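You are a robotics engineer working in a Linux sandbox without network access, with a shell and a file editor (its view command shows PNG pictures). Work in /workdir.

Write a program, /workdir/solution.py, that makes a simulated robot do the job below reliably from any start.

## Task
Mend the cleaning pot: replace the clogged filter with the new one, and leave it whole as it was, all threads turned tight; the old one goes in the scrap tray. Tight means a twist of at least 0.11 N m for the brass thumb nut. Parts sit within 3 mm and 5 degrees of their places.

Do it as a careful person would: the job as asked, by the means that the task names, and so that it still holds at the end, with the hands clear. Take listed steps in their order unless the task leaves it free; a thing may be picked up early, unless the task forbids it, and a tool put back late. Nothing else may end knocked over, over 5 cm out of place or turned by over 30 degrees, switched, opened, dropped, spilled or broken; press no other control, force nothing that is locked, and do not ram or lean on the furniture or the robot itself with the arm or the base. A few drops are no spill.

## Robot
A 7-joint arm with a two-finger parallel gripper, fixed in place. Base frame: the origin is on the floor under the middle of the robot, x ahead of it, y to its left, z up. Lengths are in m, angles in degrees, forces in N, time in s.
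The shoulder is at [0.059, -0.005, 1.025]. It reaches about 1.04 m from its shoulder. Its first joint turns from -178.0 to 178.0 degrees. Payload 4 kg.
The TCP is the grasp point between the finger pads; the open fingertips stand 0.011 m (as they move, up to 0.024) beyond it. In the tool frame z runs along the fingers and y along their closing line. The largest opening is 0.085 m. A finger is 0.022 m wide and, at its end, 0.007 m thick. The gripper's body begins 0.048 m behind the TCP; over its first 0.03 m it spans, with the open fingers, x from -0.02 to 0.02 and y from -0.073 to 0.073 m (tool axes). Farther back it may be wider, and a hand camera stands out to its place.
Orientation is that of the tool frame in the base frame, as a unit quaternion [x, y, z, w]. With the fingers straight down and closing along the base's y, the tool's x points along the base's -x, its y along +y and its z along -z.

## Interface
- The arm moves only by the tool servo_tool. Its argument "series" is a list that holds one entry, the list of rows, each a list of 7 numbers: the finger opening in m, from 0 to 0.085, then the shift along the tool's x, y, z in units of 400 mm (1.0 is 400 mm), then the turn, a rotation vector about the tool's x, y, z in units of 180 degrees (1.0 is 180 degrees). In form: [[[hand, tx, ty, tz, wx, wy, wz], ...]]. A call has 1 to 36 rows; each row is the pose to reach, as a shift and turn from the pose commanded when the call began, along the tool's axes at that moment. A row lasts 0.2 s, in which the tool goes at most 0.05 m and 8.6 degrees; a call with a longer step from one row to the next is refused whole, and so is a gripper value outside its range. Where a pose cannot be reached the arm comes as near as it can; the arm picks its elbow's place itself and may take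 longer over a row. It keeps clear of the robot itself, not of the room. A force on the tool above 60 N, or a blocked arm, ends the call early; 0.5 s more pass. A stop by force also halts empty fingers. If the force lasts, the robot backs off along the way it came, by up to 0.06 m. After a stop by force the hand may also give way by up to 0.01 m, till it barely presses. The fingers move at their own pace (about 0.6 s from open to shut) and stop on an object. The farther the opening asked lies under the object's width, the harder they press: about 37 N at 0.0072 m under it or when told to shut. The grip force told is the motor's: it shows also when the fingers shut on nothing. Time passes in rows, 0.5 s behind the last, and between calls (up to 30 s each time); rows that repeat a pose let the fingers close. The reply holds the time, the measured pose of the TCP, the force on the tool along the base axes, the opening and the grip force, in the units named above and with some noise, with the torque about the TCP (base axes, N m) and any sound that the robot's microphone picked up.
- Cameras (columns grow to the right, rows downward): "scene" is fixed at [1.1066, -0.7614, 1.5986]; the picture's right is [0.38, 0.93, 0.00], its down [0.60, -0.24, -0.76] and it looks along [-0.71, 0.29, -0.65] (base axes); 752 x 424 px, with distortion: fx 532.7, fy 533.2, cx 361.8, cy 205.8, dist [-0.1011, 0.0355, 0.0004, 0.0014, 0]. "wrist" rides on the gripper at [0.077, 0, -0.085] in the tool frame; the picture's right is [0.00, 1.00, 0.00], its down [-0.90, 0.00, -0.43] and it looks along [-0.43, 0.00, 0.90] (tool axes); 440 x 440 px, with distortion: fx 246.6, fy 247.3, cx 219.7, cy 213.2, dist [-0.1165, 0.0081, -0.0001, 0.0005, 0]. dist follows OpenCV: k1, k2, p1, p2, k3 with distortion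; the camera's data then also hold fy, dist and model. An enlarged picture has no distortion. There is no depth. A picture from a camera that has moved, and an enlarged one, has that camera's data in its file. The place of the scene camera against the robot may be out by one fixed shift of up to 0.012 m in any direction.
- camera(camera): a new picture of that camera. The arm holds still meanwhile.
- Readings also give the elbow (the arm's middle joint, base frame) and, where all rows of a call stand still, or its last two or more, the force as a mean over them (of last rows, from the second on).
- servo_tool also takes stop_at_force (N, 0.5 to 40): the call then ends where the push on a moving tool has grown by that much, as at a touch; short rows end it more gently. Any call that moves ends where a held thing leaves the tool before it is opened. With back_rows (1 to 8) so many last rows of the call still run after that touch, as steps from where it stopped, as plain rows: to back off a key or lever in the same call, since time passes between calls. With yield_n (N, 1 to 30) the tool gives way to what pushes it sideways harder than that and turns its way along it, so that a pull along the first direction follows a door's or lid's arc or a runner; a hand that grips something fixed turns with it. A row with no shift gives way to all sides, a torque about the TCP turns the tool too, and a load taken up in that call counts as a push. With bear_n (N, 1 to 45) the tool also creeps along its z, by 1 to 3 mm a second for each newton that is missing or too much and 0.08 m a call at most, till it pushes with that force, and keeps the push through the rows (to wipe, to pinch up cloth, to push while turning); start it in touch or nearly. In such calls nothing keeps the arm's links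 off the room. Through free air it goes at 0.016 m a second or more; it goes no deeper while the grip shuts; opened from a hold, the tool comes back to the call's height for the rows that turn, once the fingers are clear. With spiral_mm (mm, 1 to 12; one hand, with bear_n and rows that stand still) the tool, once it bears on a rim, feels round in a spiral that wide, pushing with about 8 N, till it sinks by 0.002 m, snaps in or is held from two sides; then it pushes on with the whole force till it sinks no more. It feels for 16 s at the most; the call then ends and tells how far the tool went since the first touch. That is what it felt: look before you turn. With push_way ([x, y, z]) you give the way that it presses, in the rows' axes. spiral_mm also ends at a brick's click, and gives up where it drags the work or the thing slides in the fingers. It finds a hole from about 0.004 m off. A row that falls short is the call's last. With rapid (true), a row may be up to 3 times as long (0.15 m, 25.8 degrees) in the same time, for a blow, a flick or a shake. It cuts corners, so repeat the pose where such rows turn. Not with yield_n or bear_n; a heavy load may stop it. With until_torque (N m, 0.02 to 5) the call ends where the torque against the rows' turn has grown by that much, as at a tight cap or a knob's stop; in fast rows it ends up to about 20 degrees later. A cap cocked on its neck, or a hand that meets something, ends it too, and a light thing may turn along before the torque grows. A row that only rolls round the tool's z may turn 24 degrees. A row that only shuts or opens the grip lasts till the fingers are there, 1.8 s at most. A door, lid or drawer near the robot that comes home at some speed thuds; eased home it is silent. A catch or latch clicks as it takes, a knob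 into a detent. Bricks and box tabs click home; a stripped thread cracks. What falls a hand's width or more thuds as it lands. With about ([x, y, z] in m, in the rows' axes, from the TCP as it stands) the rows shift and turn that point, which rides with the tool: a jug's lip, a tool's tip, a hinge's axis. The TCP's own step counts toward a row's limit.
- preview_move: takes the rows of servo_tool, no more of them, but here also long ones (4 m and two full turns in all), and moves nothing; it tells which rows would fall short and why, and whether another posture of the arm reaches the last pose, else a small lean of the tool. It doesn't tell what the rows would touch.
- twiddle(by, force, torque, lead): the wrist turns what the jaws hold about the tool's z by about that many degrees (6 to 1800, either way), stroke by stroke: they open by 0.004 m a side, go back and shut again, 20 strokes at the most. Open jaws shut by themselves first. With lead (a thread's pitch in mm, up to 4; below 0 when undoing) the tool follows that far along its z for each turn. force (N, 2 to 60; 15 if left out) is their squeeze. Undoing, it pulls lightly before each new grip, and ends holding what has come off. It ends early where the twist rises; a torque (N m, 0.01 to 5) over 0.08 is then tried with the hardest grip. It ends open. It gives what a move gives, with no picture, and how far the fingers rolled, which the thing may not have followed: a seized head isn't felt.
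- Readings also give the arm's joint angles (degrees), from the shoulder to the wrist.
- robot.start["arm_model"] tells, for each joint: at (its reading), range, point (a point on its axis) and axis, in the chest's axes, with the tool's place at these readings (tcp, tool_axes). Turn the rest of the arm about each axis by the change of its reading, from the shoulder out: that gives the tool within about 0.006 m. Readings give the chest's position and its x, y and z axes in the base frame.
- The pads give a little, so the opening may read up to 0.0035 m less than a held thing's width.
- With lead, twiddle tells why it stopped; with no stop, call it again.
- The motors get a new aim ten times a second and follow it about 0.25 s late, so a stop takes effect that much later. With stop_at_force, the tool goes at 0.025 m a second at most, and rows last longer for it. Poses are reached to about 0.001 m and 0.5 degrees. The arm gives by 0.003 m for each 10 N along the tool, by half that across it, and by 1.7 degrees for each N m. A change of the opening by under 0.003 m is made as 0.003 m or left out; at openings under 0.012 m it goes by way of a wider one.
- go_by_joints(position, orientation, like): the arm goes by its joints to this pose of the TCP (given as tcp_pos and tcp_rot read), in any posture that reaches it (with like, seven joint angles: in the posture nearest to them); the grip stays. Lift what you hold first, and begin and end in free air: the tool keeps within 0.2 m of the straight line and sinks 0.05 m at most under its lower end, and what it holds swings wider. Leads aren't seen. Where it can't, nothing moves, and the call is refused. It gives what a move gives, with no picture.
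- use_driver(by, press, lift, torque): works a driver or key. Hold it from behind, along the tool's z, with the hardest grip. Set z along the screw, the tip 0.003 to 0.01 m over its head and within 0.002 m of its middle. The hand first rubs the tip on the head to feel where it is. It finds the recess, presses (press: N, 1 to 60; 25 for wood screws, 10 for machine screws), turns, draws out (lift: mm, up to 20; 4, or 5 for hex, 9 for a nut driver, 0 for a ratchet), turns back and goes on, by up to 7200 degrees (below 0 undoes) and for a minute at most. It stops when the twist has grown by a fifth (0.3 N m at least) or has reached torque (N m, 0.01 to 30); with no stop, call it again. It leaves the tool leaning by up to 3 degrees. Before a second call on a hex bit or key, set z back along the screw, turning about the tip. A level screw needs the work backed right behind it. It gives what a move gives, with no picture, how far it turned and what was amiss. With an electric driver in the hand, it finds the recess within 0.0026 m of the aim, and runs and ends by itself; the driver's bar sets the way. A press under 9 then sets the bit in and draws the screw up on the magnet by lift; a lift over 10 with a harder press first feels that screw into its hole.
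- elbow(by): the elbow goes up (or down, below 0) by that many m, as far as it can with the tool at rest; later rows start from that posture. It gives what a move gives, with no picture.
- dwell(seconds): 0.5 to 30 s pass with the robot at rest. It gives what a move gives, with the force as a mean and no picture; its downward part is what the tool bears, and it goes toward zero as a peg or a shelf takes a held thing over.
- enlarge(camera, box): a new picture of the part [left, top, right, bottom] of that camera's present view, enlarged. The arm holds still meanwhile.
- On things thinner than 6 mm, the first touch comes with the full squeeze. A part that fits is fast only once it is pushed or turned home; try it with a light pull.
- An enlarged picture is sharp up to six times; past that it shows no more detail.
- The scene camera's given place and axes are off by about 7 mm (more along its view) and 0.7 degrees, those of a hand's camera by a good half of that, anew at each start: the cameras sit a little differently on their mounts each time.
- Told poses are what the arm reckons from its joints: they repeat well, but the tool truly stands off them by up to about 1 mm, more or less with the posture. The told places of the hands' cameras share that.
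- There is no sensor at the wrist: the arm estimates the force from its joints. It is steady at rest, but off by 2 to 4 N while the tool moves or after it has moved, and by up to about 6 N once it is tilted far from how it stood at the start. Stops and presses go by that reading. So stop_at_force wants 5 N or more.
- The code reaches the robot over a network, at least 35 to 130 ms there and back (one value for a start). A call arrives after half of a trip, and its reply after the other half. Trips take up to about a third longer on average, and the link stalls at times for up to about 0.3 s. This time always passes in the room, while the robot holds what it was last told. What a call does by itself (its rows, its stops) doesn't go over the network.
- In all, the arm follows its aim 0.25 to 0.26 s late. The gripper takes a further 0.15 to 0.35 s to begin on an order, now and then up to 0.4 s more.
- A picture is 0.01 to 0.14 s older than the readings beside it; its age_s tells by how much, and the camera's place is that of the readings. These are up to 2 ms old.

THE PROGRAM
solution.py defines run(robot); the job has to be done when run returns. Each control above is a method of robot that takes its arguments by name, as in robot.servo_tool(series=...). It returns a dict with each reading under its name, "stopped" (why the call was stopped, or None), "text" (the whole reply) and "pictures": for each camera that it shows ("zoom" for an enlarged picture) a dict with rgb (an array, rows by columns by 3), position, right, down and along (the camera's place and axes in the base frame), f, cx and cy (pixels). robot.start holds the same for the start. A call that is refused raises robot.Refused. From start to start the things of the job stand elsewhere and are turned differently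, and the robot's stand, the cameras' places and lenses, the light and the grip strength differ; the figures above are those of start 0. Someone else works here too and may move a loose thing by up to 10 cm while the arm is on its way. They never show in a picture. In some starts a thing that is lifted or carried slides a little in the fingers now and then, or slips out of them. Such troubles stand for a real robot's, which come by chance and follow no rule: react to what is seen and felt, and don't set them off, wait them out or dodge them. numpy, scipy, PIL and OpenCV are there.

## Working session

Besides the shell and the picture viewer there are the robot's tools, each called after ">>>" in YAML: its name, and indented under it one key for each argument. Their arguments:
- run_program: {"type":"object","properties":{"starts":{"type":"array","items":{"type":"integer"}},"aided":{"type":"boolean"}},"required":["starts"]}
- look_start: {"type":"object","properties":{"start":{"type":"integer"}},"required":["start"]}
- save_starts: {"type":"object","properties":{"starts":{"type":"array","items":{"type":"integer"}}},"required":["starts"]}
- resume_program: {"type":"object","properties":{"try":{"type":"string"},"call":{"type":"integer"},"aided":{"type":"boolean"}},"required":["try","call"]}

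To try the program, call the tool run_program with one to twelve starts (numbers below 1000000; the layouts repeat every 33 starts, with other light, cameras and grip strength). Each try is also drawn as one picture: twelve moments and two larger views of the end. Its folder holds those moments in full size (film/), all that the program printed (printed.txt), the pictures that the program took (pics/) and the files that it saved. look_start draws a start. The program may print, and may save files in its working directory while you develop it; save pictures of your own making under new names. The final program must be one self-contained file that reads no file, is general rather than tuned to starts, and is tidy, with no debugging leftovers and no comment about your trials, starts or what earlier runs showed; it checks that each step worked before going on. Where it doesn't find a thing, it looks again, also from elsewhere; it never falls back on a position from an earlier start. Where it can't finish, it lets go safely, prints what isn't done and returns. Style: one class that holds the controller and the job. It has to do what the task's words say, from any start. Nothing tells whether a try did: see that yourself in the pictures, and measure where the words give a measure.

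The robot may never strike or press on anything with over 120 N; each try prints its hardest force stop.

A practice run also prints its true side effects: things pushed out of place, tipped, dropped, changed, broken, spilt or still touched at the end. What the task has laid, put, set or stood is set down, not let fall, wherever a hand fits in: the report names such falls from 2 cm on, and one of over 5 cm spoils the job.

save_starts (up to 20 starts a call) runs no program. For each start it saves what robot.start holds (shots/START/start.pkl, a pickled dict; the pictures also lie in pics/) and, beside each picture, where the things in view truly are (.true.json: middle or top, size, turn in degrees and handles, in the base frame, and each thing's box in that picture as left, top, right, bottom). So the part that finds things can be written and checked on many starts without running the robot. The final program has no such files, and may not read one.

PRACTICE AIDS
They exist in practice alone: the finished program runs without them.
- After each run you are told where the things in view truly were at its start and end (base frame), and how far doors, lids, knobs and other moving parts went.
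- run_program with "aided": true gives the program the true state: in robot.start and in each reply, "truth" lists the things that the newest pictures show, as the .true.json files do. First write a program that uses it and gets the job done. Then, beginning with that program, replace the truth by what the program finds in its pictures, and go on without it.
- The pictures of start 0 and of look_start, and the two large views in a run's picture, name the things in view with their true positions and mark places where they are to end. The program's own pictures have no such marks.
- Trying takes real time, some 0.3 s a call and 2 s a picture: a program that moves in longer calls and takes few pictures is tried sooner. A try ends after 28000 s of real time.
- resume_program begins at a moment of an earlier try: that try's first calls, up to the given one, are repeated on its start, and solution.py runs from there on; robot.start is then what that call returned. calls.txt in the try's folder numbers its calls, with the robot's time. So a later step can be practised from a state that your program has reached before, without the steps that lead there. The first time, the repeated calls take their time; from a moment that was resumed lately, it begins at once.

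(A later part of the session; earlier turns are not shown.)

```bash
cd /workdir; sed -n 420,800p src/main.py
```

```text
        grips = []
        for line in Rotation.from_rotvec(np.outer(np.arange(0, 360, 15), seen.axis), degrees=True).apply(across):
            for pitch in np.arange(-180, 180, 5):
                left = abs(pitch - np.clip(pitch, *PITCH_RANGE))
                cost = 0 if part is OLD else left + (20 + abs(pitch) if pitch and seen.axis[2] > 0.99 else 0)
                grips.append((cost, line, Rotation.from_rotvec(line * pitch, degrees=True).apply(-seen.axis)))
        if abs(seen.axis[2]) < 0.2:
            grips += [(0 if part is OLD else 100, sign * seen.axis, along) for sign in (1, -1) for along in
                      Rotation.from_rotvec(np.outer(np.arange(0, 360, 5), seen.axis), degrees=True).apply(across)]
        floor = self.places[part][2] + 0.0015
        hand, obstacles, options = self.hand(self.gape(part)), self.obstacles(waist, part), []
        for cost, line, along in grips:
            lean = np.degrees(np.arccos(np.clip(-along[2], -1, 1)))
            if lean > 51:
                continue
            axes = np.column_stack([np.cross(line, along), line, along])
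            position = waist - BITE * along
            sunk = max(0.0, floor - (position + hand @ axes.T)[:, 2].min())
            position = position + sunk * UP
            turn = abs(self.attitude(position, axes)[0])
            if sunk < 0.007 and turn <= 136 and self.reaches(position + 0.02 * UP, axes):
                room = self.room(position + hand @ axes.T, obstacles)
                cost += 0.2 * lean + 0.05 * turn + 4000 * sunk + 100 * abs(line[2]) - 8000 * min(room, 0.008)
                options.append((cost, position, axes))
        if not options:
            raise RuntimeError(f'the {part.name} lies out of reach')
        return min(options, key=lambda option: option[0])[1:]

    def plan_set_down(self, spot):
        """Tool axes that stand the held part up on the spot, or lay it so that the next grasp can."""
        part, upright = self.held.part, self.held_pitch()
        pitch = np.clip(upright, *PITCH_RANGE)
        if abs(self.held.axis[1]) > 0.7:
            pitch = 0.0
        elif abs(upright - pitch) > 25 or part is OLD:
            rests = upright + 90.0 * np.arange(-3, 4)
            if part is not OLD:
                rests = upright + np.array([-270, -90, 90, 270])
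            pitch = np.clip(min(rests, key=lambda rest: abs(rest - 7)), *PITCH_RANGE)
        hand, obstacles, options = self.hand(self.gape(part)), self.obstacles(spot, part), []
        for turn in (0, 45, -45, 90, -90):
            axes = self.frame(spot, turn, pitch)
            position = self.rest_position(spot, axes)
            room = self.room(position + hand @ axes.T, obstacles)
            if self.reaches(position + 0.02 * UP, axes) and room > 0.003:
                outward = abs(axes @ self.held.axis @ self.frame(spot)[:, 0])
                options.append((0.1 * abs(turn) + 30 * outward - 1000 * min(room, 0.01), axes))
        return min(options, key=lambda option: option[0])[1] if options else None

    def hand(self, opening):
        """Points on the hand and on its camera's line of sight, in the tool's axes."""
        inner = opening / 2
        layers = [(FINGERTIP, -0.011, 0.011, inner, inner + 0.007), (0.008, -0.011, 0.011, inner, inner + 0.01),
                  (-0.012, -0.014, 0.014, inner, inner + 0.024), (-0.03, -0.02, 0.02, inner, inner + 0.032),
                  (-0.048, -0.02, 0.02, 0.0, inner + 0.035), (-0.075, -0.035, 0.035, 0.0, 0.06),
                  (-0.076, 0.05, 0.098, 0.0, 0.022), (-0.09, -0.065, 0.106, 0.0, 0.03),
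                  (-0.13, -0.065, 0.09, 0.0, 0.045), (-0.18, -0.085, 0.085, 0.0, 0.06)]
        points = [(x, side * y, z) for z, left, right, near, far in layers for x in np.linspace(left, right, 7)
                  for y in np.linspace(near, far, 3) for side in (1, -1)]
        return np.vstack([points, np.linspace(self.eye['position'], [0.0, 0.0, BITE], 9)[1:7]])

    def obstacles(self, place, part):
        """What stands round a part at that place, as upright cylinders (x, y, radius, top)."""
        pot = [(0.02 if self.fitted else 0.004, 0.136)]
        if place[2] < self.table + LID.high:
            pot += [(0.047, 0.088), (0.055, 0.11)]
        posts = [(*self.pot[:2], radius, top) for radius, top in pot]
        posts += [(*spot[:2], 0.02, 0.036) for other, spot in self.places.items()
                  if other is not part and other not in self.fitted]
        if self.tray is not None:
            posts += [(*point[:2], 0.004, 0.018) for point in self.tray_rim()]
        return np.array(posts) + [0, 0, 0, self.table]

    @staticmethod
    def room(points, obstacles):
        beside = np.linalg.norm(points[:, None, :2] - obstacles[:, :2], axis=2) - obstacles[:, 2]
        return np.maximum(beside, points[:, 2:] - obstacles[:, 3]).min()

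    def tray_axes(self):
        return Rotation.from_euler('z', self.tray_turn, degrees=True).as_matrix()[:, :2]

    def tray_rim(self):
        corners = np.array([(1, 1), (-1, 1), (-1, -1), (1, -1), (1, 1)]) * TRAY_HALF
        rim = np.vstack([np.linspace(start, end, 12) for start, end in zip(corners, corners[1:])])
        return self.tray + rim @ self.tray_axes().T

    def parking_spots(self, picture):
        """Bare places in easy reach, the best first: near the pot and well away from everything."""
        cells = self.grid(self.pot, 0.4)
        free = cv2.distanceTransform(self.bare(picture, cells).astype(np.uint8), cv2.DIST_L2, 5) * CELL
        away = np.linalg.norm(cells - self.pot[:2], axis=-1)
        out = np.linalg.norm(cells - self.shoulder[:2], axis=-1)
        usable = (free > 0.04) & (away > 0.175) & (out > 0.4) & (out < 0.67)
        for part, place in self.places.items():
            if part not in self.fitted and part is not self.held.part:
                usable &= np.linalg.norm(cells - place[:2], axis=-1) > 0.075
        score = usable * (1 - away + 1.2 * np.minimum(free, 0.1))
        return [self.on_table(cells[index]) for index in self.peaks(score, 0.1, 8, 0.04)]

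    # ------------------------------------------------------------------ finding things

    def search(self, name, near, leads, spots, confirm):
        """Try the leads, then all that further pictures suggest, until a close look confirms one."""
        for place in leads:
            found = confirm(place)
            if found is not None:
                return found
        for picture in self.survey(near):
            for place in spots(picture):
                found = confirm(place)
                if found is not None:
                    return found
        raise RuntimeError(f'the {name} is nowhere to be seen')

    def survey(self, near):
        """Wide pictures of both cameras, with the hand at one place after another."""
        yield self.snap('scene')
        if near is None:
            near, height = self.position, self.position[2]
        else:
            height = self.table + 0.28
        outward, aside = self.frame(near)[:, :2].T
        for out, across, turn in ((-0.05, 0, 0), (0, 0.15, 90), (0, -0.15, -90), (-0.18, 0, 0), (0.1, 0, 0)):
            position = np.array([*(near + out * outward + across * aside)[:2], height])
            span = np.linalg.norm((position - self.shoulder)[:2])
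            position[:2] = self.shoulder[:2] + (position - self.shoulder)[:2] * np.clip(span, 0.35, 0.78) / span
            self.travel(position, self.frame(position, turn))
            yield self.snap('wrist')
            yield self.snap('scene')

    def find_pot(self):
        def confirm(place):
            position = place + CRUISE * UP - 0.02 * self.frame(place)[:, 0]
            self.travel(position, self.frame(position))
            seen = self.fit(self.look(place + 0.1 * UP, 0.085), self.stack(), place, reach=0.04, lift=0.005)
            return self.on_table(seen.base) if seen.quality > 0.5 else None

        self.pot = self.search('pot', self.pot, [] if self.pot is None else [self.pot], self.pot_spots, confirm)

    def track_pot(self, picture):
        """Correct the pot's place from a close picture; tell whether it was seen there."""
        seen = self.fit(picture, self.stack(with_nut=False), self.pot)
        if seen.quality > 0.35:
            self.pot = seen.base
        return seen.quality > 0.35

    def on_stud(self, part):
        """The part as it sits on the stud, or None if it isn't there."""
        if np.linalg.norm((self.position - self.pot)[:2]) > 0.03:
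            self.find_pot()
        if part not in self.fitted:
            self.fitted.append(part)
        picture = self.look(self.pot + 0.11 * UP, 0.055)
        if not self.track_pot(picture):
            self.find_pot()
            picture = self.look(self.pot + 0.11 * UP, 0.055)
            self.track_pot(picture)
        shape = part.face if part in (NUT, GUARD) else (CAP_RIM._replace(side='all'),)
        seen = self.fit(picture, shape, self.pot + (part.seat + 0.003) * UP, reach=0.0003, lift=0.009)
        if seen.quality > 0.55:
            return seen
        self.fitted.remove(part)
        self.places[part] = self.pot
        return None

    def find_tray(self):
        def confirm(place):
            position = place + (CRUISE + 0.02) * UP - 0.07 * self.frame(place)[:, 0]
            self.travel(position, self.frame(position))
            cells = self.grid(place, 0.15)
            score, turns = self.tray_score(self.look(place, 0.11), cells)
            for index in self.peaks(score * (np.linalg.norm(cells - place[:2], axis=-1) < 0.045), 0.55, 1, 0.05):
                self.tray_turn = turns[index]
                return self.on_table(cells[index])
            return None

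        def spots(picture):
            cells = self.grid(self.pot, 0.5)
            score = self.tray_score(picture, cells)[0] * self.blur(self.bare(picture, cells), 0.075, 0.1) ** 0.5
            return [self.on_table(cells[index]) for index in self.peaks(score * self.in_range(cells), 0.45, 2, 0.06)]

        known = self.tray is not None
        self.tray = self.search('scrap tray', self.tray if known else self.pot, [self.tray] * known, spots, confirm)

    def find(self, part):
        """See how the part lies, on the stud or anywhere else."""
        def confirm(lead):
            place, reach = lead
            away = (place - self.pot) * [1, 1, 0]
            outward = self.frame(place)[:, 0]
            away = away / np.linalg.norm(away) if 0.02 < np.linalg.norm(away) < 0.12 else outward
            position = np.array([*(place + 0.06 * away - self.eye['position'][0] * outward)[:2], self.table + CRUISE])
            self.travel(position, self.frame(position))
            seen = self.recognise(self.look(place + part.radius * UP, reach + 0.025), part, place, reach)
            if seen is not None:
                self.places[part] = np.array([*(seen.base + seen.axis * part.height / 2)[:2], place[2]])
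            return seen

        def spots(picture):
            leads = []
            for place in self.part_spots(picture, part, near):
                seen = self.recognise(self.look(place, 0.04, picture['camera']), part, place, 0.015, wait=False)
                if seen is not None:
                    leads.append((self.on_table(seen.base + seen.axis * part.height / 2), 0.03))
            if picture['camera'] == 'wrist' and not leads and ledges:
                leads += [ledges.pop() for _ in range(len(ledges))]
            return leads

        near = self.places.get(part, self.pot)
        if part in self.fitted or (part in self.places and np.linalg.norm((near - self.pot)[:2]) < 0.045):
            seen = self.on_stud(part)
            if seen is not None:
                return seen
        ledges = [(self.tray + TRAY_FLOOR * UP, 0.045), (self.pot + (LID.high + 0.002) * UP, 0.035)]
        return self.search(part.name, near, [(near, 0.03)] * (part in self.places), spots, confirm)

    def on_table(self, point):
        return np.array([*point[:2], self.table])

    def in_range(self, cells):
        out = np.linalg.norm(cells - self.shoulder[:2], axis=-1)
        return (out > 0.25) & (out < 0.98)

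    # ------------------------------------------------------------------ rough places from wide pictures

    @staticmethod
    def grid(centre, half, cell=CELL):
        ticks = np.arange(-round(half / cell), round(half / cell) + 1) * cell
        return np.stack(np.meshgrid(centre[0] + ticks, centre[1] + ticks), -1)

    def plan(self, picture, image, cells, height):
        """The image as a map of the plane at that height over the table, and where the picture covers it."""
        pixels = self.project(picture, np.dstack([cells, np.full(cells.shape[:2], self.table + height)]))
        return self.sample(image, pixels), ((pixels >= 0) & (pixels < image.shape[::-1])).all(-1)

    def blur(self, values, inner, outer):
        """The mean of a map over a ring round each cell."""
        radius = np.linalg.norm(self.grid([0, 0], outer + CELL), axis=-1)
        ring = ((radius >= inner) & (radius <= outer)).astype(np.float32)
        return np.maximum(cv2.filter2D(values.astype(np.float32), -1, ring / ring.sum()), values.min())

    @staticmethod
    def slopes(values):
        smooth = cv2.GaussianBlur(values, (0, 0), 1.0)
        return np.dstack([cv2.Sobel(smooth, -1, 1, 0), cv2.Sobel(smooth, -1, 0, 1)]) / 8

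    def directions(self, values, full):
        """A map's slopes, cut to length 1 where they are steeper than full."""
        slopes = self.slopes(values)
        return slopes / np.maximum(np.linalg.norm(slopes, axis=-1, keepdims=True), full)

    @staticmethod
    def peaks(score, least, count, apart):
        score, found, span = score.copy(), [], round(apart / CELL)
        while len(found) < count and score.max() > least:
            row, column = np.unravel_index(score.argmax(), score.shape)
            found.append((row, column))
            score[max(row - span, 0):row + span + 1, max(column - span, 0):column + span + 1] = least
        return found

    def unhidden(self, picture, things=()):
        """1 where the picture shows neither the hand nor any of the things, each given by points round it."""
        mask = np.ones(picture['rgb'].shape[:2], np.float32)
        if picture['camera'] == 'wrist':
            hand = self.hand(self.state['opening'] + 0.004)
            hand = hand[(hand[:, 2] > -0.07) & (np.abs(hand[:, 0]) < 0.021)]
            pieces = [hand[hand[:, 1] > 0.001], hand[hand[:, 1] < -0.001], hand[hand[:, 2] < -0.04]]
            if self.held:
                pieces.append(self.post(np.array([0, 0, -0.005]), 0.022, 0.045))
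            things = [*things, *(self.position + piece @ self.axes.T for piece in pieces)]
        for points in things:
            hull = cv2.convexHull(np.clip(self.project(picture, points), -2000, 2000).astype(np.int32))
            cv2.fillConvexPoly(mask, hull, 0)
        return cv2.erode(mask, np.ones((7, 7)))

    @staticmethod
    def post(foot, radius, height):
        angles = np.radians(np.arange(0, 360, 20))
        return foot + np.array([(radius * np.cos(a), radius * np.sin(a), z) for a in angles for z in (0, height)])

    def bare(self, picture, cells):
        """Where the picture shows bare table: the smooth, light stretch round the map's middle."""
        dark, covered = self.plan(picture, self.tone(picture, 'dark'), cells, 0.0)
        smooth = covered & (np.linalg.norm(self.slopes(dark), axis=-1) < 0.25)
        middle = np.linalg.norm(cells - cells.mean((0, 1)), axis=-1) < 0.2
        if not (smooth & middle).any():
            return smooth & middle
        smooth &= dark < np.percentile(dark[smooth & middle], 25) + 5.5
        labels = cv2.connectedComponents(smooth.astype(np.uint8), connectivity=4)[1]
        return labels == np.bincount(labels[smooth & middle]).argmax()

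    def pot_spots(self, picture):
        """Dark round lids over a round foot, with the guard's blue above them while that is on."""
        eye, axes = self.camera_pose(picture)
        first = self.pot is None
        cells = self.grid(eye + axes[:, 2] * (self.table - eye[2]) / axes[2, 2] if first else self.pot,
                          0.6 if first else 0.25)
        score = 0
        for radius, height in ((0.047, 0.006), (LID.radius, LID.high)):
            dark, covered = self.plan(picture, self.tone(picture, 'dark'), cells, height)
            offsets = self.grid([0, 0], radius + 2 * CELL)
            distance = np.linalg.norm(offsets, axis=-1, keepdims=True)
            ring = np.maximum(1 - np.abs(distance - radius) / CELL, 0)
            inward = (-offsets / np.maximum(distance, CELL) * ring / ring.sum()).astype(np.float32)
            rising = self.directions(dark, 0.5)
            score = score + sum(cv2.filter2D(rising[..., k], -1, inward[..., k]) for k in (0, 1))
        score *= np.clip((self.blur(dark, 0.024, 0.036) - self.blur(dark, 0.06, 0.09)) / 4, 0, 1)
        if GUARD in self.fitted:
            blue = self.plan(picture, self.tone(picture, 'blue'), cells, GUARD.seat + 0.012)[0]
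            score *= np.clip(self.blur(blue, 0.0, 0.018) - self.blur(blue, 0.05, 0.07), 0, 1)
        score *= covered & self.in_range(cells)
        return [self.on_table(cells[index]) for index in self.peaks(score, 0.6, 2, 0.04)]

    def tray_score(self, picture, cells):
        """How well the tray's rim fits round each cell, and at what turn."""
        dark, covered = self.plan(picture, self.tone(picture, 'dark'), cells, 0.017)
        x, y = np.moveaxis(self.directions(dark, 0.33), -1, 0)
        offsets, scores, turns = self.grid([0, 0], 0.08), [], np.arange(0, 180, 5)
        for turn in np.radians(turns):
            cos, sin = np.cos(turn), np.sin(turn)
            along, across = np.abs(offsets @ [cos, sin]), np.abs(offsets @ [-sin, cos])
            ends = np.exp(-((along - TRAY_HALF[0]) / CELL) ** 2) * (across < TRAY_HALF[1] - 0.007)
            sides = np.exp(-((across - TRAY_HALF[1]) / CELL) ** 2) * (along < TRAY_HALF[0] - 0.007)
            lengthwise = (x * x - y * y) * np.cos(2 * turn) + 2 * x * y * np.sin(2 * turn)
            scores.append(cv2.filter2D(lengthwise.astype(np.float32), -1, (ends / ends.sum() - sides / sides.sum()) / 2))
        return np.max(scores, 0) * covered, turns[np.argmax(scores, 0)]

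    def part_spots(self, picture, part, near):
        """Small things of the part's tone on the table, the likeliest first."""
        cells = self.grid(near, 0.5)
        things = [self.post(self.pot, 0.052, 0.09), self.post(self.pot + 0.09 * UP, 0.03, 0.045),
                  np.vstack([self.tray_rim(), self.tray_rim() + 0.018 * UP])]
        things += [self.post(place, 0.016, 0.03) for other, place in self.places.items()
                   if other is not part and other not in self.fitted]
        clear, covered = self.plan(picture, self.unhidden(picture, things), cells, 0.012)
        tone = part.outline[0].tone
        values = self.plan(picture, self.tone(picture, 'dark' if tone == 'any' else tone), cells, 0.012)[0]
        bare = self.bare(picture, cells)
        if tone == 'any':
            values = np.linalg.norm(self.directions(values, 0.6), axis=-1)
        elif bare.any():
            values = np.clip((values - np.median(values[bare])) / 5, 0, 1)
        values = values * clear * covered
        score = self.blur(values, 0.0, 0.014) - self.blur(values, 0.026, 0.04)
        score *= np.clip(2 * self.blur(bare, 0.026, 0.05), 0, 1) * self.in_range(cells)
        score *= 1 - np.linalg.norm(cells - near[:2], axis=-1)
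        return [self.on_table(cells[index]) for index in self.peaks(score, 0.1, 3, 0.03)]

    # ------------------------------------------------------------------ exact places from close pictures

    def stack(self, with_nut=True):
        """The edges of the pot's lid, and of the guard and nut while they are on it."""
        parts = [part for part in (GUARD, NUT)[:1 + with_nut] if part in self.fitted]
        return (LID, *(edge._replace(low=edge.low + part.seat, high=edge.high + part.seat)
                       for part in parts for edge in part.face))

    def recognise(self, picture, part, spot, reach, wait=True):
        """How the part lies on the surface within reach of the spot, or None if it isn't there."""
        if picture is None:
            return None
        guesses = []
        for tilt, count in ((0, 1), (45, 12), (90, 18), (180, 1)):
            for heading in np.arange(count) * 360 / count:
                axis = Rotation.from_euler('yz', [tilt, heading], degrees=True).apply(UP)
                base = self.resting_base(part, spot, axis)
                guesses.append((*self.sweep(picture, part.outline, base, axis, reach), axis))
        guesses = guesses[:1] + guesses[-1:] + sorted(guesses[1:-1], key=lambda guess: -guess[0])[:5]
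        fits = [self.fit(picture, part.outline, base, axis, 0.002, 0.002, 15 if abs(axis[2]) < 0.9 else 0)
                for _, base, axis in guesses]
        seen = max(fits, key=lambda fit: fit.evidence + 8 * (abs(fit.axis[2]) > 0.99) + 4 * (abs(fit.axis[2]) < 0.15))
        if seen.quality < 0.6:
            return None
        if seen.axis[2] > 0.99 and part is not OLD:
            return self.fit(picture, part.face, np.array([*seen.base[:2], spot[2]]), reach=0.003)
        return seen

    def contour(self, picture, shape, base, axis):
        """Tones, points (from the base) and outward picture normals of the shape's visible edges."""
        view = self.camera_pose(picture)[0] - base
        rise = view @ axis
        distance = np.linalg.norm(view - rise * axis)
```

```bash
cd /workdir; sed -n 800,1120p src/main.py; cat dev/tail.py; cat dev/exp4.py; cat dev/lib.py; cat dev/show.py
```

```text
        distance = np.linalg.norm(view - rise * axis)
        ahead = (view - rise * axis) / distance
        aside = np.cross(axis, ahead)
        circle = np.radians(np.arange(-177.5, 180, 5.0))
        rows = []
        for tone, radius, low, high, side in shape:
            graze = np.arccos(min(radius / distance, 1.0))
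            near = np.abs(circle) < graze
            if low == high:
                arcs = [(circle[{'near': np.abs(circle) < np.pi / 2, 'far': ~near, 'all': near | True}[side]], high)]
            else:
                arcs = [(circle[near != (rise > high)], high), (circle[near != (rise < low)], low)]
                flank = np.arange(low + 0.001, high, 0.0015) if distance > 2 * radius else []
                rows += [(tone, radius, angle, height, 1) for angle in (-graze, graze) for height in flank]
            rows += [(tone, radius, angle, height, 0) for angles, height in arcs for angle in angles]
        tones, radii, angles, heights, straight = map(np.array, zip(*rows))
        out = np.outer(np.cos(angles), ahead) + np.outer(np.sin(angles), aside)
        along = np.where(straight[:, None], axis, np.cross(axis, out))
        points = radii[:, None] * out + np.outer(heights, axis)
        sight = (view - points) / np.linalg.norm(view - points, axis=1, keepdims=True)
        probes = points[:, None] + sight[:, None] * np.arange(0.001, 0.04, 0.0015)[:, None]
        level = probes @ axis
        off_axis = np.linalg.norm(probes - level[..., None] * axis, axis=-1)
        visible = np.ones(len(points), bool)
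        for edge in shape:
            visible &= ~((off_axis < edge.radius - 0.0005) & (level > edge.low + 0.0005)
                         & (level < edge.high - 0.0005)).any(1)
        pixels = self.project(picture, base + points)
        normals = (self.project(picture, base + points + 1e-4 * along) - pixels)[:, ::-1] * [1, -1]
        normals /= np.linalg.norm(normals, axis=1, keepdims=True) + 1e-12
        middles = np.outer(np.where(straight, heights, self.middle_heights(shape, tones, radii)), axis)
        outward = np.sum(normals * (pixels - self.project(picture, base + middles)), 1)
        return tones[visible], points[visible], (normals * np.sign(outward)[:, None])[visible]

    @staticmethod
    def middle_heights(shape, tones, radii):
        middles = {(edge.tone, edge.radius): (edge.low + edge.high) / 2 for edge in shape}
        return np.array([middles[key] for key in zip(tones, radii)])

    def steps(self, picture, tones, pixels, across):
        """How far each point's tone falls from pixels - across to pixels + across."""
        fall = np.zeros(pixels.shape[:2])
        for name in set(tones):
            rows, image = tones == name, self.tone(picture, name)
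            step = (self.sample(image, pixels[rows] - across[rows, None])
                    - self.sample(image, pixels[rows] + across[rows, None]))
            fall[rows] = np.abs(step) if name == 'any' else step
        return fall

    def sweep(self, picture, shape, base, axis, reach, lift=0.0):
        """The best match of the shape within reach of base, as (score, base)."""
        tones, points, normals = self.contour(picture, shape, base, axis)
        cell = max(0.0008, reach / 18)
        level = self.grid([0, 0], reach, cell).reshape(-1, 2) @ np.eye(2, 3)
        rises = np.arange(-lift, lift, cell) if lift > 2 * reach else [0.0]
        shifts = np.vstack([level + rise * UP for rise in rises])
        pixels = self.project(picture, base + points[:, None] + shifts)
        across = normals * max(1.0, 0.7 * cell * self.scale(picture, base + points.mean(0)))
        fall = self.steps(picture, tones, pixels, across)
        skew = np.abs(self.steps(picture, tones, pixels, across[:, ::-1] * [1, -1]))
        score = np.mean(fall / (np.abs(fall) + 2 * skew + 1), axis=0)
        return score.max(), base + shifts[score.argmax()]

    def fit(self, picture, shape, guess, axis=UP, reach=0.012, lift=0.0, tilt=0.0):
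        """Lay the shape on the picture's edges; reach, lift (m) and tilt (degrees) say how unsure the guess is."""
        if picture is None:
            raise RuntimeError('the place to be looked at is out of view')
        base = self.sweep(picture, shape, guess, axis, reach, lift)[1]
        spread = np.array([reach, reach, lift] + [np.radians(tilt)] * 3)
        total = np.r_[base - guess, 0, 0, 0] / np.maximum(spread, 1e-9)
        for window in (0.002, 0.002, 0.0015, 0.001, 0.0008, 0.0006, 0.0006):
            tones, points, normals = self.contour(picture, shape, base, axis)
            scale = self.scale(picture, base + points.mean(0))
            pixels = self.project(picture, base + points)
            offsets = np.linspace(-1.5, 1.5, 41) * window * scale
            fall = self.steps(picture, tones, pixels[:, None] + normals[:, None] * offsets[:, None], normals * 1.5)
            crest = (fall[:, 1:-1] >= fall[:, :-2]) & (fall[:, 1:-1] > fall[:, 2:])
            rank = crest * np.sqrt(np.maximum(fall[:, 1:-1], 0)) * np.exp(-(offsets[1:-1] / window / scale) ** 2)
            best = rank.argmax(1) + 1
            found = (rank.max(1) > 0) & (fall[np.arange(len(best)), best] > 0.7)
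            miss = offsets[best] / scale
            weight = found / (1 + (2.5 * miss / window) ** 2) / 0.0005 ** 2
            moves = [unit + 0 * points for unit in np.eye(3)] + [np.cross(unit, points) for unit in np.eye(3)]
            slope = np.column_stack([np.sum((self.project(picture, base + points + 1e-4 * move) - pixels) * normals, 1)
                                     for move in moves]) / (1e-4 * scale) * spread
            change = np.linalg.solve(slope.T * weight @ slope + np.eye(6), slope.T @ (weight * miss) - total)
            total += change
            base = base + (change * spread)[:3]
            axis = Rotation.from_rotvec((change * spread)[3:]).apply(axis)
        good = found & (np.abs(miss) < 0.0005)
        return Sighting(base, axis, good.mean(), np.sum(good - 0.6), picture, points[good],
                        (pixels + normals * offsets[best, None])[good], normals[good])

    def learn_mount(self, views):
        """Find the hand camera's mount error and the pot's place from views of the unmoved pot."""
        def misfit(values):
            base = self.on_table(values[6:])
            misses = [np.sum((self.project(seen.picture, base + seen.points, values[:6]) - seen.pixels)
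                             * seen.normals, 1) / self.scale(seen.picture, base + 0.11 * UP) for seen in views]
            return np.concatenate([np.concatenate(misses) / 0.001, values[:3] / 0.005, values[3:6] / 0.006])

        result = least_squares(misfit, np.r_[self.mount, self.pot[:2]], x_scale=0.001)
        if np.sqrt(np.mean(result.fun ** 2)) > 0.4:
            raise RuntimeError('the views of the pot do not agree')
        self.mount, self.pot = result.x[:6], self.on_table(result.x[6:])

    # ------------------------------------------------------------------ cameras

    def snap(self, camera):
        return dict(self.robot.camera(camera=camera)['pictures'][camera], camera=camera)

    def look(self, point, half, camera='wrist'):
        """An enlarged picture of what lies within half of the point, or None if that is out of view."""
        lens = self.lenses[camera]
        if camera == 'wrist':
            self.note(self.robot.dwell(seconds=0.5))
            lens = dict(lens, **{key: self.axes @ value for key, value in self.eye.items()})
            lens['position'] = lens['position'] + self.position
        middle, size = self.project(lens, point), np.array(lens['rgb'].shape[1::-1])
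        if np.any(middle < 0) or np.any(middle > size):
            return None
        span = np.minimum(2 * half * self.scale(lens, point) * size / size[1], size)
        corner = np.clip(middle - span / 2, 0, size - span)
        box = [int(value) for value in (*corner, *(corner + span))]
        return dict(self.robot.enlarge(camera=camera, box=box)['pictures']['zoom'], camera=camera)

    def camera_pose(self, picture, mount=None):
        """The camera's place and axes, with the learnt error of the hand camera's mount taken out."""
        axes = np.column_stack([picture['right'], picture['down'], picture['along']])
        if picture['camera'] == 'scene':
            return np.array(picture['position']), axes
        mount = self.mount if mount is None else mount
        return picture['position'] + axes @ mount[:3], axes @ Rotation.from_rotvec(mount[3:]).as_matrix()

    def project(self, picture, points, mount=None):
        eye, axes = self.camera_pose(picture, mount)
        rays = (points - eye) @ axes
        x, y = np.moveaxis(rays[..., :2] / np.maximum(rays[..., 2:], 1e-3), -1, 0)
        if 'dist' in picture:
            k1, k2, p1, p2, _ = picture['dist']
            r2 = np.minimum(x * x + y * y, 3.0)
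            gain = 1 + k1 * r2 + k2 * r2 * r2
            x, y = (x * gain + 2 * p1 * x * y + p2 * (r2 + 2 * x * x),
                    y * gain + p1 * (r2 + 2 * y * y) + 2 * p2 * x * y)
        return np.stack([x * picture['f'] + picture['cx'], y * picture.get('fy', picture['f']) + picture['cy']], -1)

    def scale(self, picture, point):
        """Pixels to the metre at that point."""
        eye, axes = self.camera_pose(picture)
        return picture['f'] / ((point - eye) @ axes[:, 2])

    @staticmethod
    def tone(picture, name):
        """The picture as one channel in which a clear edge of that tone is a step of about 1."""
        if name not in picture:
            red, green, blue = cv2.split(cv2.GaussianBlur(picture['rgb'].astype(np.float32), (0, 0), 0.8))
            if name == 'brass':
                picture[name] = np.clip((red - blue) / (red + blue + 20), 0, 0.6) / 0.08
            elif name == 'blue':
                picture[name] = np.clip((blue - red) / (red + blue + 20), 0, 0.5) / 0.06
            else:
                picture[name] = -np.log((red + green + blue) / 3 + 20) / (0.12 if name == 'dark' else 0.04)
        return picture[name]

    @staticmethod
    def sample(image, pixels):
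        pixels = pixels.astype(np.float32)
        return cv2.remap(image, pixels[..., 0], pixels[..., 1], cv2.INTER_LINEAR, borderMode=cv2.BORDER_REPLICATE)

    # ------------------------------------------------------------------ the arm

    @property
    def position(self):
        return np.array(self.state['tcp_pos'])

    @property
    def axes(self):
        return Rotation.from_quat(self.state['tcp_rot']).as_matrix()

    def heading(self, position):
        return np.degrees(np.arctan2(position[1] - self.shoulder[1], position[0] - self.shoulder[0]))

    def frame(self, position, turn=0.0, pitch=0.0):
        """Tool axes with the fingers down; at turn 0 the hand camera is on the side away from the shoulder."""
        turned = Rotation.from_euler('yz', [-pitch, self.heading(position) + turn], degrees=True)
        return turned.as_matrix() * [1, -1, -1]

    def attitude(self, position, axes):
        """The turn of these tool axes and the rotation vector of their lean, in degrees."""
        hinge = np.cross(-UP, axes[:, 2])
        lean = hinge / (np.linalg.norm(hinge) + 1e-12) * np.degrees(np.arccos(np.clip(-axes[2, 2], -1, 1)))
        side = Rotation.from_rotvec(-lean, degrees=True).apply(axes[:, 0])
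        return (np.degrees(np.arctan2(side[1], side[0])) - self.heading(position) + 180) % 360 - 180, lean

    def reaches(self, position, axes):
        return np.linalg.norm(position - HAND_LENGTH * axes[..., 2] - self.shoulder, axis=-1) <= FOREARM

    def leaned_into_reach(self, position, axes):
        """The axes, with the fingers leaned outward as far as the arm needs to get there."""
        if self.reaches(position, axes):
            return axes
        hinge = self.frame(position)[:, 1]
        leaned = Rotation.from_rotvec(np.outer(np.arange(0, 90, 0.25), hinge), degrees=True).as_matrix() @ axes
        if not self.reaches(position, leaned).any():
            raise RuntimeError('a place is out of reach')
        return leaned[self.reaches(position, leaned).argmax()]

    def note(self, reply):
        """Keep the readings, and notice when the held part has gone."""
        self.state = reply
        if self.held and ('left the tool' in (reply['stopped'] or '') or reply['opening'] < 0.008):
            part, self.held = self.held.part, None
            self.places[part] = self.on_table(self.position)
            self.state = self.robot.dwell(seconds=3)
            raise RuntimeError(f'the {part.name} slipped out of the fingers')

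    def send(self, rows, **options):
        self.note(self.robot.servo_tool(series=[[[self.opening, *map(float, row)] for row in rows]], **options))

    def set_fingers(self, opening):
        if abs(opening - self.opening) > 0.003 or opening == 0:
            self.opening = opening
            self.send([[0.0] * 6] * 2)

    def move(self, position, axes=None, step=0.035, force=None, opening=None):
        """Go in a straight line, step at most in a row. With force, stop at a touch and tell whether it came."""
        start = self.position
        turn, lean = self.attitude(start, self.axes)
        end_turn, end_lean = self.attitude(position, self.axes if axes is None else axes)
        wrist = self.state['joint angles'][6]
        turn = wrist + (turn - wrist + 180) % 360 - 180
        if axes is None:
            end_turn = turn + (end_turn - turn + 180) % 360 - 180

        def pose(share):
            point = start + share * (position - start)
            tilted = Rotation.from_rotvec(lean + share * (end_lean - lean), degrees=True).as_matrix()
            return point, self.leaned_into_reach(point, tilted @ self.frame(point, turn + share * (end_turn - turn)))

        shares = np.linspace(0, 1, 25)
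        rotations = Rotation.from_matrix([pose(share)[1] for share in shares])
        turns = np.degrees((rotations[:-1].inv() * rotations[1:]).magnitude())
        effort = np.r_[0, np.cumsum(np.maximum(turns / 7.5, np.linalg.norm(position - start) / 24 / step) + 1e-6)]
        marks = np.linspace(0, effort[-1], int(np.ceil(effort[-1])) + 1)[1:]
        poses = [pose(share) for share in np.interp(marks, effort, shares)]
        self.opening = self.opening if opening is None else opening
        origin, basis = start, self.axes
        for first in range(0, len(poses), 22):
            batch = poses[first:first + 22]
            self.send([[*(point - origin) @ basis / 0.4, *Rotation.from_matrix(basis.T @ frame).as_rotvec() / np.pi]
                       for point, frame in batch], **({'stop_at_force': force} if force else {}))
            if force and 'force' in (self.state['stopped'] or ''):
                return True
            origin, basis = batch[-1]
            if self.state['stopped'] or np.linalg.norm(self.position - origin) > 0.012:
                raise RuntimeError(f'the arm stopped short: {self.state["stopped"] or "out of reach"}')
        return False

    def settle(self, position, axes):
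        """Nudge the tool until it reads as near to the position as the arm can hold it."""
        for attempt in range(7):
            error = position - self.position
            if np.linalg.norm(error[:2]) < (0.0004 if attempt < 3 else 0.0007) and abs(error[2]) < 0.001:
                return
            self.move(self.position + error * (1.0 if np.linalg.norm(error) > 0.002 else 0.7), axes, step=0.01)

    def rise(self):
        if self.position[2] < self.table + CRUISE - 0.01:
            self.move(np.array([*self.position[:2], self.table + CRUISE]))

    def travel(self, position, axes, opening=None):
        """Go to over the position, high enough to clear the pot."""
        above = np.array([*position[:2], max(position[2], self.table + CRUISE)])
        self.rise()
        self.move(above, axes, step=0.025 if self.held else 0.04, opening=opening)

    def approach(self, position, axes, opening=None):
        """Come straight down on the position, feeling the last part of the way."""
        self.travel(position, axes, opening)
        if self.position[2] > position[2] + 0.05:
            self.move(position + 0.04 * UP, axes, step=0.025)
        if self.move(position, axes, step=0.005, force=9) and self.move(position, axes, step=0.002, force=7):
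            if self.position[2] > position[2] + 0.003:
                raise RuntimeError('the hand met something on its way down')


def run(robot):
    PotMender(robot).mend()


# ======== dev
import pickle, sys, time, traceback
np.set_printoptions(suppress=True, precision=2, linewidth=200)
class Dev(PotMender):
    def __init__(self, robot):
        self.log = []; self.t0 = time.time(); self.n = 0
        super().__init__(robot)
    def p(self, *a): print('%6.1f' % self.state['clock'], *a)
    def caller(self, k=2): return '<'.join(f.name for f in traceback.extract_stack()[-1 - k:-5 - k:-1] if f.name not in ('<lambda>', 'persist', 'mend', '<listcomp>'))
    def keep(self, pic, tag):
        if pic is not None:
            pic['id'] = len(self.log); self.log.append(dict(tag=tag, pic={k: v for k, v in pic.items() if k not in ('brass', 'blue', 'dark', 'any')}, fits=[], truth=self.robot.truth, mount=self.mount.copy(), table=self.table, pot=self.pot, tray=(self.tray, self.tray_turn), r={k: v for k, v in self.state.items() if k not in ('pictures', 'truth')}))
        return pic
    def snap(self, c): return self.keep(super().snap(c), 'snap ' + self.caller())
    def look(self, *a, **k): return self.keep(super().look(*a, **k), self.caller())
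    def fit(self, picture, shape, guess, *a, **k):
        s = super().fit(picture, shape, guess, *a, **k); c = self.caller()
        if not c.startswith('recognise'):
            self.p('  fit', picture['id'], c, 'd', (s.base - guess) * 1000, 'q %.2f' % s.quality); self.mark(s, shape)
        return s
    def mark(self, s, shape):
        P = self.contour(s.picture, shape, s.base, s.axis)[1]
        self.log[s.picture['id']]['fits'].append((self.project(s.picture, s.base + P), s.pixels))
    def recognise(self, picture, part, spot, reach, **k):
        s = super().recognise(picture, part, spot, reach)
        if picture is not None: self.log[picture['id']]['rec'] = (part.name, spot, reach)
        self.p('  recognise', picture and picture['id'], part.name, spot * 1000, s and (s.base * 1000, s.axis, 'q %.2f' % s.quality), self.true(part))
        if s: self.mark(s, part.outline)
        return s
    def true(self, part):
        for t in self.robot.truth or []:
            if t['name'].endswith(part.name) and 'centre' in t: return 'TRUE', t['centre'], t['yaw'], t['tilt']
        return ''
    def learn_mount(self, v):
        super().learn_mount(v); self.p('  mount', self.mount[:3] * 1000, np.degrees(self.mount[3:]), 'pot', self.pot * 1000)
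    def yaws(self):
        if not self.robot.truth: return ''
        self.robot.camera(camera='wrist'); return [(t['name'][-3:], t['yaw'], t['tilt'], t['centre'][2]) for t in self.robot.truth if t['name'] in ('cleaning pot', 'brass thumb nut')]
    def twiddle(self, by, **k):
        r = super().twiddle(by, **k); self.p('  twiddle', by, self.state['stopped'], self.state.get('fingers rolled'), self.state['tcp_pos'], 'j7', self.state['joint angles'][6], self.yaws()); return r
    def roll(self, by, **k):
        a = self.axes; f = self.state.get('mean force'); super().roll(by, **k); self.p('  roll', by, '%.1f' % np.degrees(Rotation.from_matrix(a.T @ self.axes).as_rotvec()[2]), self.state['stopped'], 'j7', self.state['joint angles'][6], 'F', self.state['force'], 'T', self.state['ft_torque'], self.yaws() if k else '')
    def centre_on_nut(self, turn):
        g = super().centre_on_nut(turn); self.p('  gap %.2f' % (g * 1000), self.state['force'], [(t['name'][-3:], t['yaw']) for t in self.robot.truth or [] if t['name'] in ('cleaning pot', 'brass thumb nut')]); return g
    def send(self, rows, **o):
        try: super().send(rows, **o)
        finally:
            s = self.state
            if s['stopped'] or 'heard' in s['text'] or 'reach' in s['text'] or 'spiral_mm' in o: self.p('  stop', self.caller(), s['tcp_pos'], s['force'], (s['stopped'] or '')[:(200 if 'spiral_mm' in o else 40)], [l for l in s['text'].split('\n') if 'heard' in l or 'reach' in l or 'went' in l])
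    def settle(self, position, axes):
        t = self.state['clock']; super().settle(position, axes); self.p('  settle', self.caller(), (position - self.position) * 1000, '%.1fs' % (self.state['clock'] - t))
    def take_note(self, part, base, axis):
        super().take_note(part, base, axis); self.p('  held', part.name, self.held.base * 1000, self.held.axis, self.state['opening'])
    def plan_grasp(self, part, seen):
        p, a = super().plan_grasp(part, seen); t, l = self.attitude(p, a); self.p('  plan', p * 1000, 'turn %.0f' % t, 'lean', l); return p, a
    def persist(self, name, step):
        self.p('STEP', name, 'real %.0f' % (time.time() - self.t0)); return super().persist(name, step)
class Spy:
    def __init__(self, robot): self.robot = robot; self.start = robot.start; self.Refused = robot.Refused; self.truth = robot.start.get('truth')
    def __getattr__(self, name):
        def call(**k):
            r = getattr(self.robot, name)(**k)
            if r.get('truth'): self.truth = r['truth']
            return r
        return call
def job(m): m.mend()
def run(robot):
    o = sys.stdout; sys.stdout = open('log.txt', 'w', buffering=1); m = Dev(Spy(robot))
    try: job(m)
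    except Exception: traceback.print_exc(file=sys.stdout)
    finally:
        sys.stdout = o; pickle.dump(m.log, open('log.pkl', 'wb'))
        for l in open('log.txt'):
            if l.startswith(('Setback', 'Not done', 'The pot', 'Traceback')): print(l.strip()[:150])

def quick_unscrew(self):
    for k in range(7):
        if k % 3 == 0: self.centre_on_nut(-120)
        self.set_fingers(0.021); PotMender.roll(self, -150); PotMender.roll(self, -150); self.set_fingers(0.036)
        self.send([[0, 0, 0, 0, 0, j * 20 / 180] for j in range(1, 8)] + [[0, 0, 0, 0, 0, 150 / 180]]); self.send([[0, 0, 0, 0, 0, j * 20 / 180] for j in range(1, 8)] + [[0, 0, 0, 0, 0, 150 / 180]])
    PotMender.unscrew(self)
Dev.unscrew = quick_unscrew
def drop(m, rng, tilt, near):
    part = m.held.part
    a = m.heading(m.pot) + 180 + rng.uniform(-120, 120); d = np.array([np.cos(np.radians(a)), np.sin(np.radians(a)), 0])
    p = m.pot + d * rng.uniform(*near) + CRUISE * UP
    m.travel(p, m.frame(p, 0, tilt))
    m.held = None; m.opening = 0.05
    v = rng.uniform(0, 0.02)
    m.send([[*(d * v * k) @ m.axes / 0.4, 0, 0, 0] for k in range(1, 5)])
    m.places[part] = m.on_table(m.position); m.state = m.robot.dwell(seconds=3)
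    m.robot.camera(camera='scene')
    m.p('X drop', part.name, 'from pot %.3f' % np.linalg.norm((p - m.pot)[:2]), 'tilt %.0f' % tilt, m.true(part), 'pot', m.pot)
def job(m):
    seed = int(abs(m.robot.start['pictures']['scene']['position'][0]) * 1e5) + SALT; rng = np.random.default_rng(seed)
    part = PARTS[seed % len(PARTS)]
    for name, step in [('pot', m.study_pot), ('tray', m.find_tray), ('new', lambda: m.find(NEW))]: m.persist(name, step)
    if part is not NEW:
        m.persist('nut', lambda: m.take(NUT))
    if part in (GUARD, OLD):
        m.persist('nut', lambda: m.put_aside(NUT))
    if part is OLD:
        m.persist('guard', lambda: m.put_aside(GUARD))
    m.persist('take', lambda: m.take(part))
    while m.state['clock'] < LIMIT:
        t = m.state['clock']
        drop(m, rng, rng.choice([0, 0, 20, 40]), (0.0, 0.2) if part is not NEW else (0.04, 0.2))
        ok = m.persist('recover', (lambda: m.take(OLD)) if part is OLD else (lambda: m.take_upright(part, 2 if part is NUT else 20)))
        m.robot.camera(camera='wrist')
        m.p('X result', ok, '%.0fs' % (m.state['clock'] - t), m.true(part), m.held and m.held_pose())
        if not ok: break
import pickle, time, sys, json, glob, types
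from PIL import Image, ImageDraw
exec(open('/workdir/src/main.py').read())
np.set_printoptions(suppress=True, precision=2, linewidth=200)
def mk(i):
    s = pickle.load(open(f'/workdir/shots/{i}/start.pkl', 'rb'))
    return PotMender(types.SimpleNamespace(start=s, Refused=KeyError))
def truth(i): return {t['name']: np.array(t.get('centre', t.get('top'))) for t in json.load(open(f'/workdir/shots/{i}/pics/000_scene.true.json'))['things']}
def load(run):
    L = pickle.load(open(f'/workdir/runs/{run}/log.pkl', 'rb'))
    for e in L:
        e['pic'].setdefault('camera', 'scene' if e['pic']['rgb'].shape[1] == 752 else 'wrist')
        e['T'] = {t['name']: t for t in e['truth'] or []}
    return L
def dots(im, P, c):
    for u in P: cv2.circle(im, tuple(np.round(u).astype(int).tolist()), 1, c, -1)
def draw(v, s, shape, im=None):
    im = s.picture['rgb'].copy() if im is None else im
    dots(im, v.project(s.picture, s.base + v.contour(s.picture, shape, s.base, s.axis)[1]), (255, 0, 0)); dots(im, s.pixels, (0, 255, 0))
    return im
def sheet(ims, cols, size=440, out='/workdir/pics/s.png', names=None):
    W = Image.new('RGB', (cols * size, (len(ims) + cols - 1) // cols * size))
    for j, a in enumerate(ims):
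        im = Image.fromarray(a); k = size / max(im.size); im = im.resize((int(im.size[0] * k), int(im.size[1] * k)), Image.LANCZOS)
        if names: ImageDraw.Draw(im).text((3, 3), names[j], fill='red')
        W.paste(im, (j % cols * size, j // cols * size))
    W.save(out)
from lib import *
cols, size, sel = int(sys.argv[1]), int(sys.argv[2]), sys.argv[3]; ims = []; names = []
for run in sys.argv[4:]:
    for j, e in enumerate(load(run.rstrip('/').split('/')[-1])):
        ok = sel == 'all' or any((s[0].isdigit() and int(s.split('-')[0]) <= j <= int(s.split('-')[-1])) or (not s[0].isdigit() and s in e['tag']) for s in sel.split(','))
        if ok:
            im = e['pic']['rgb'].copy()
            for a, b in e.get('fits', []): dots(im, a, (255, 0, 0)); dots(im, b, (0, 255, 0))
            ims.append(im); names.append(run.split('start')[-1] + ' #%d ' % j + e['tag'][:40])
sheet(ims, cols, size, names=names)
```

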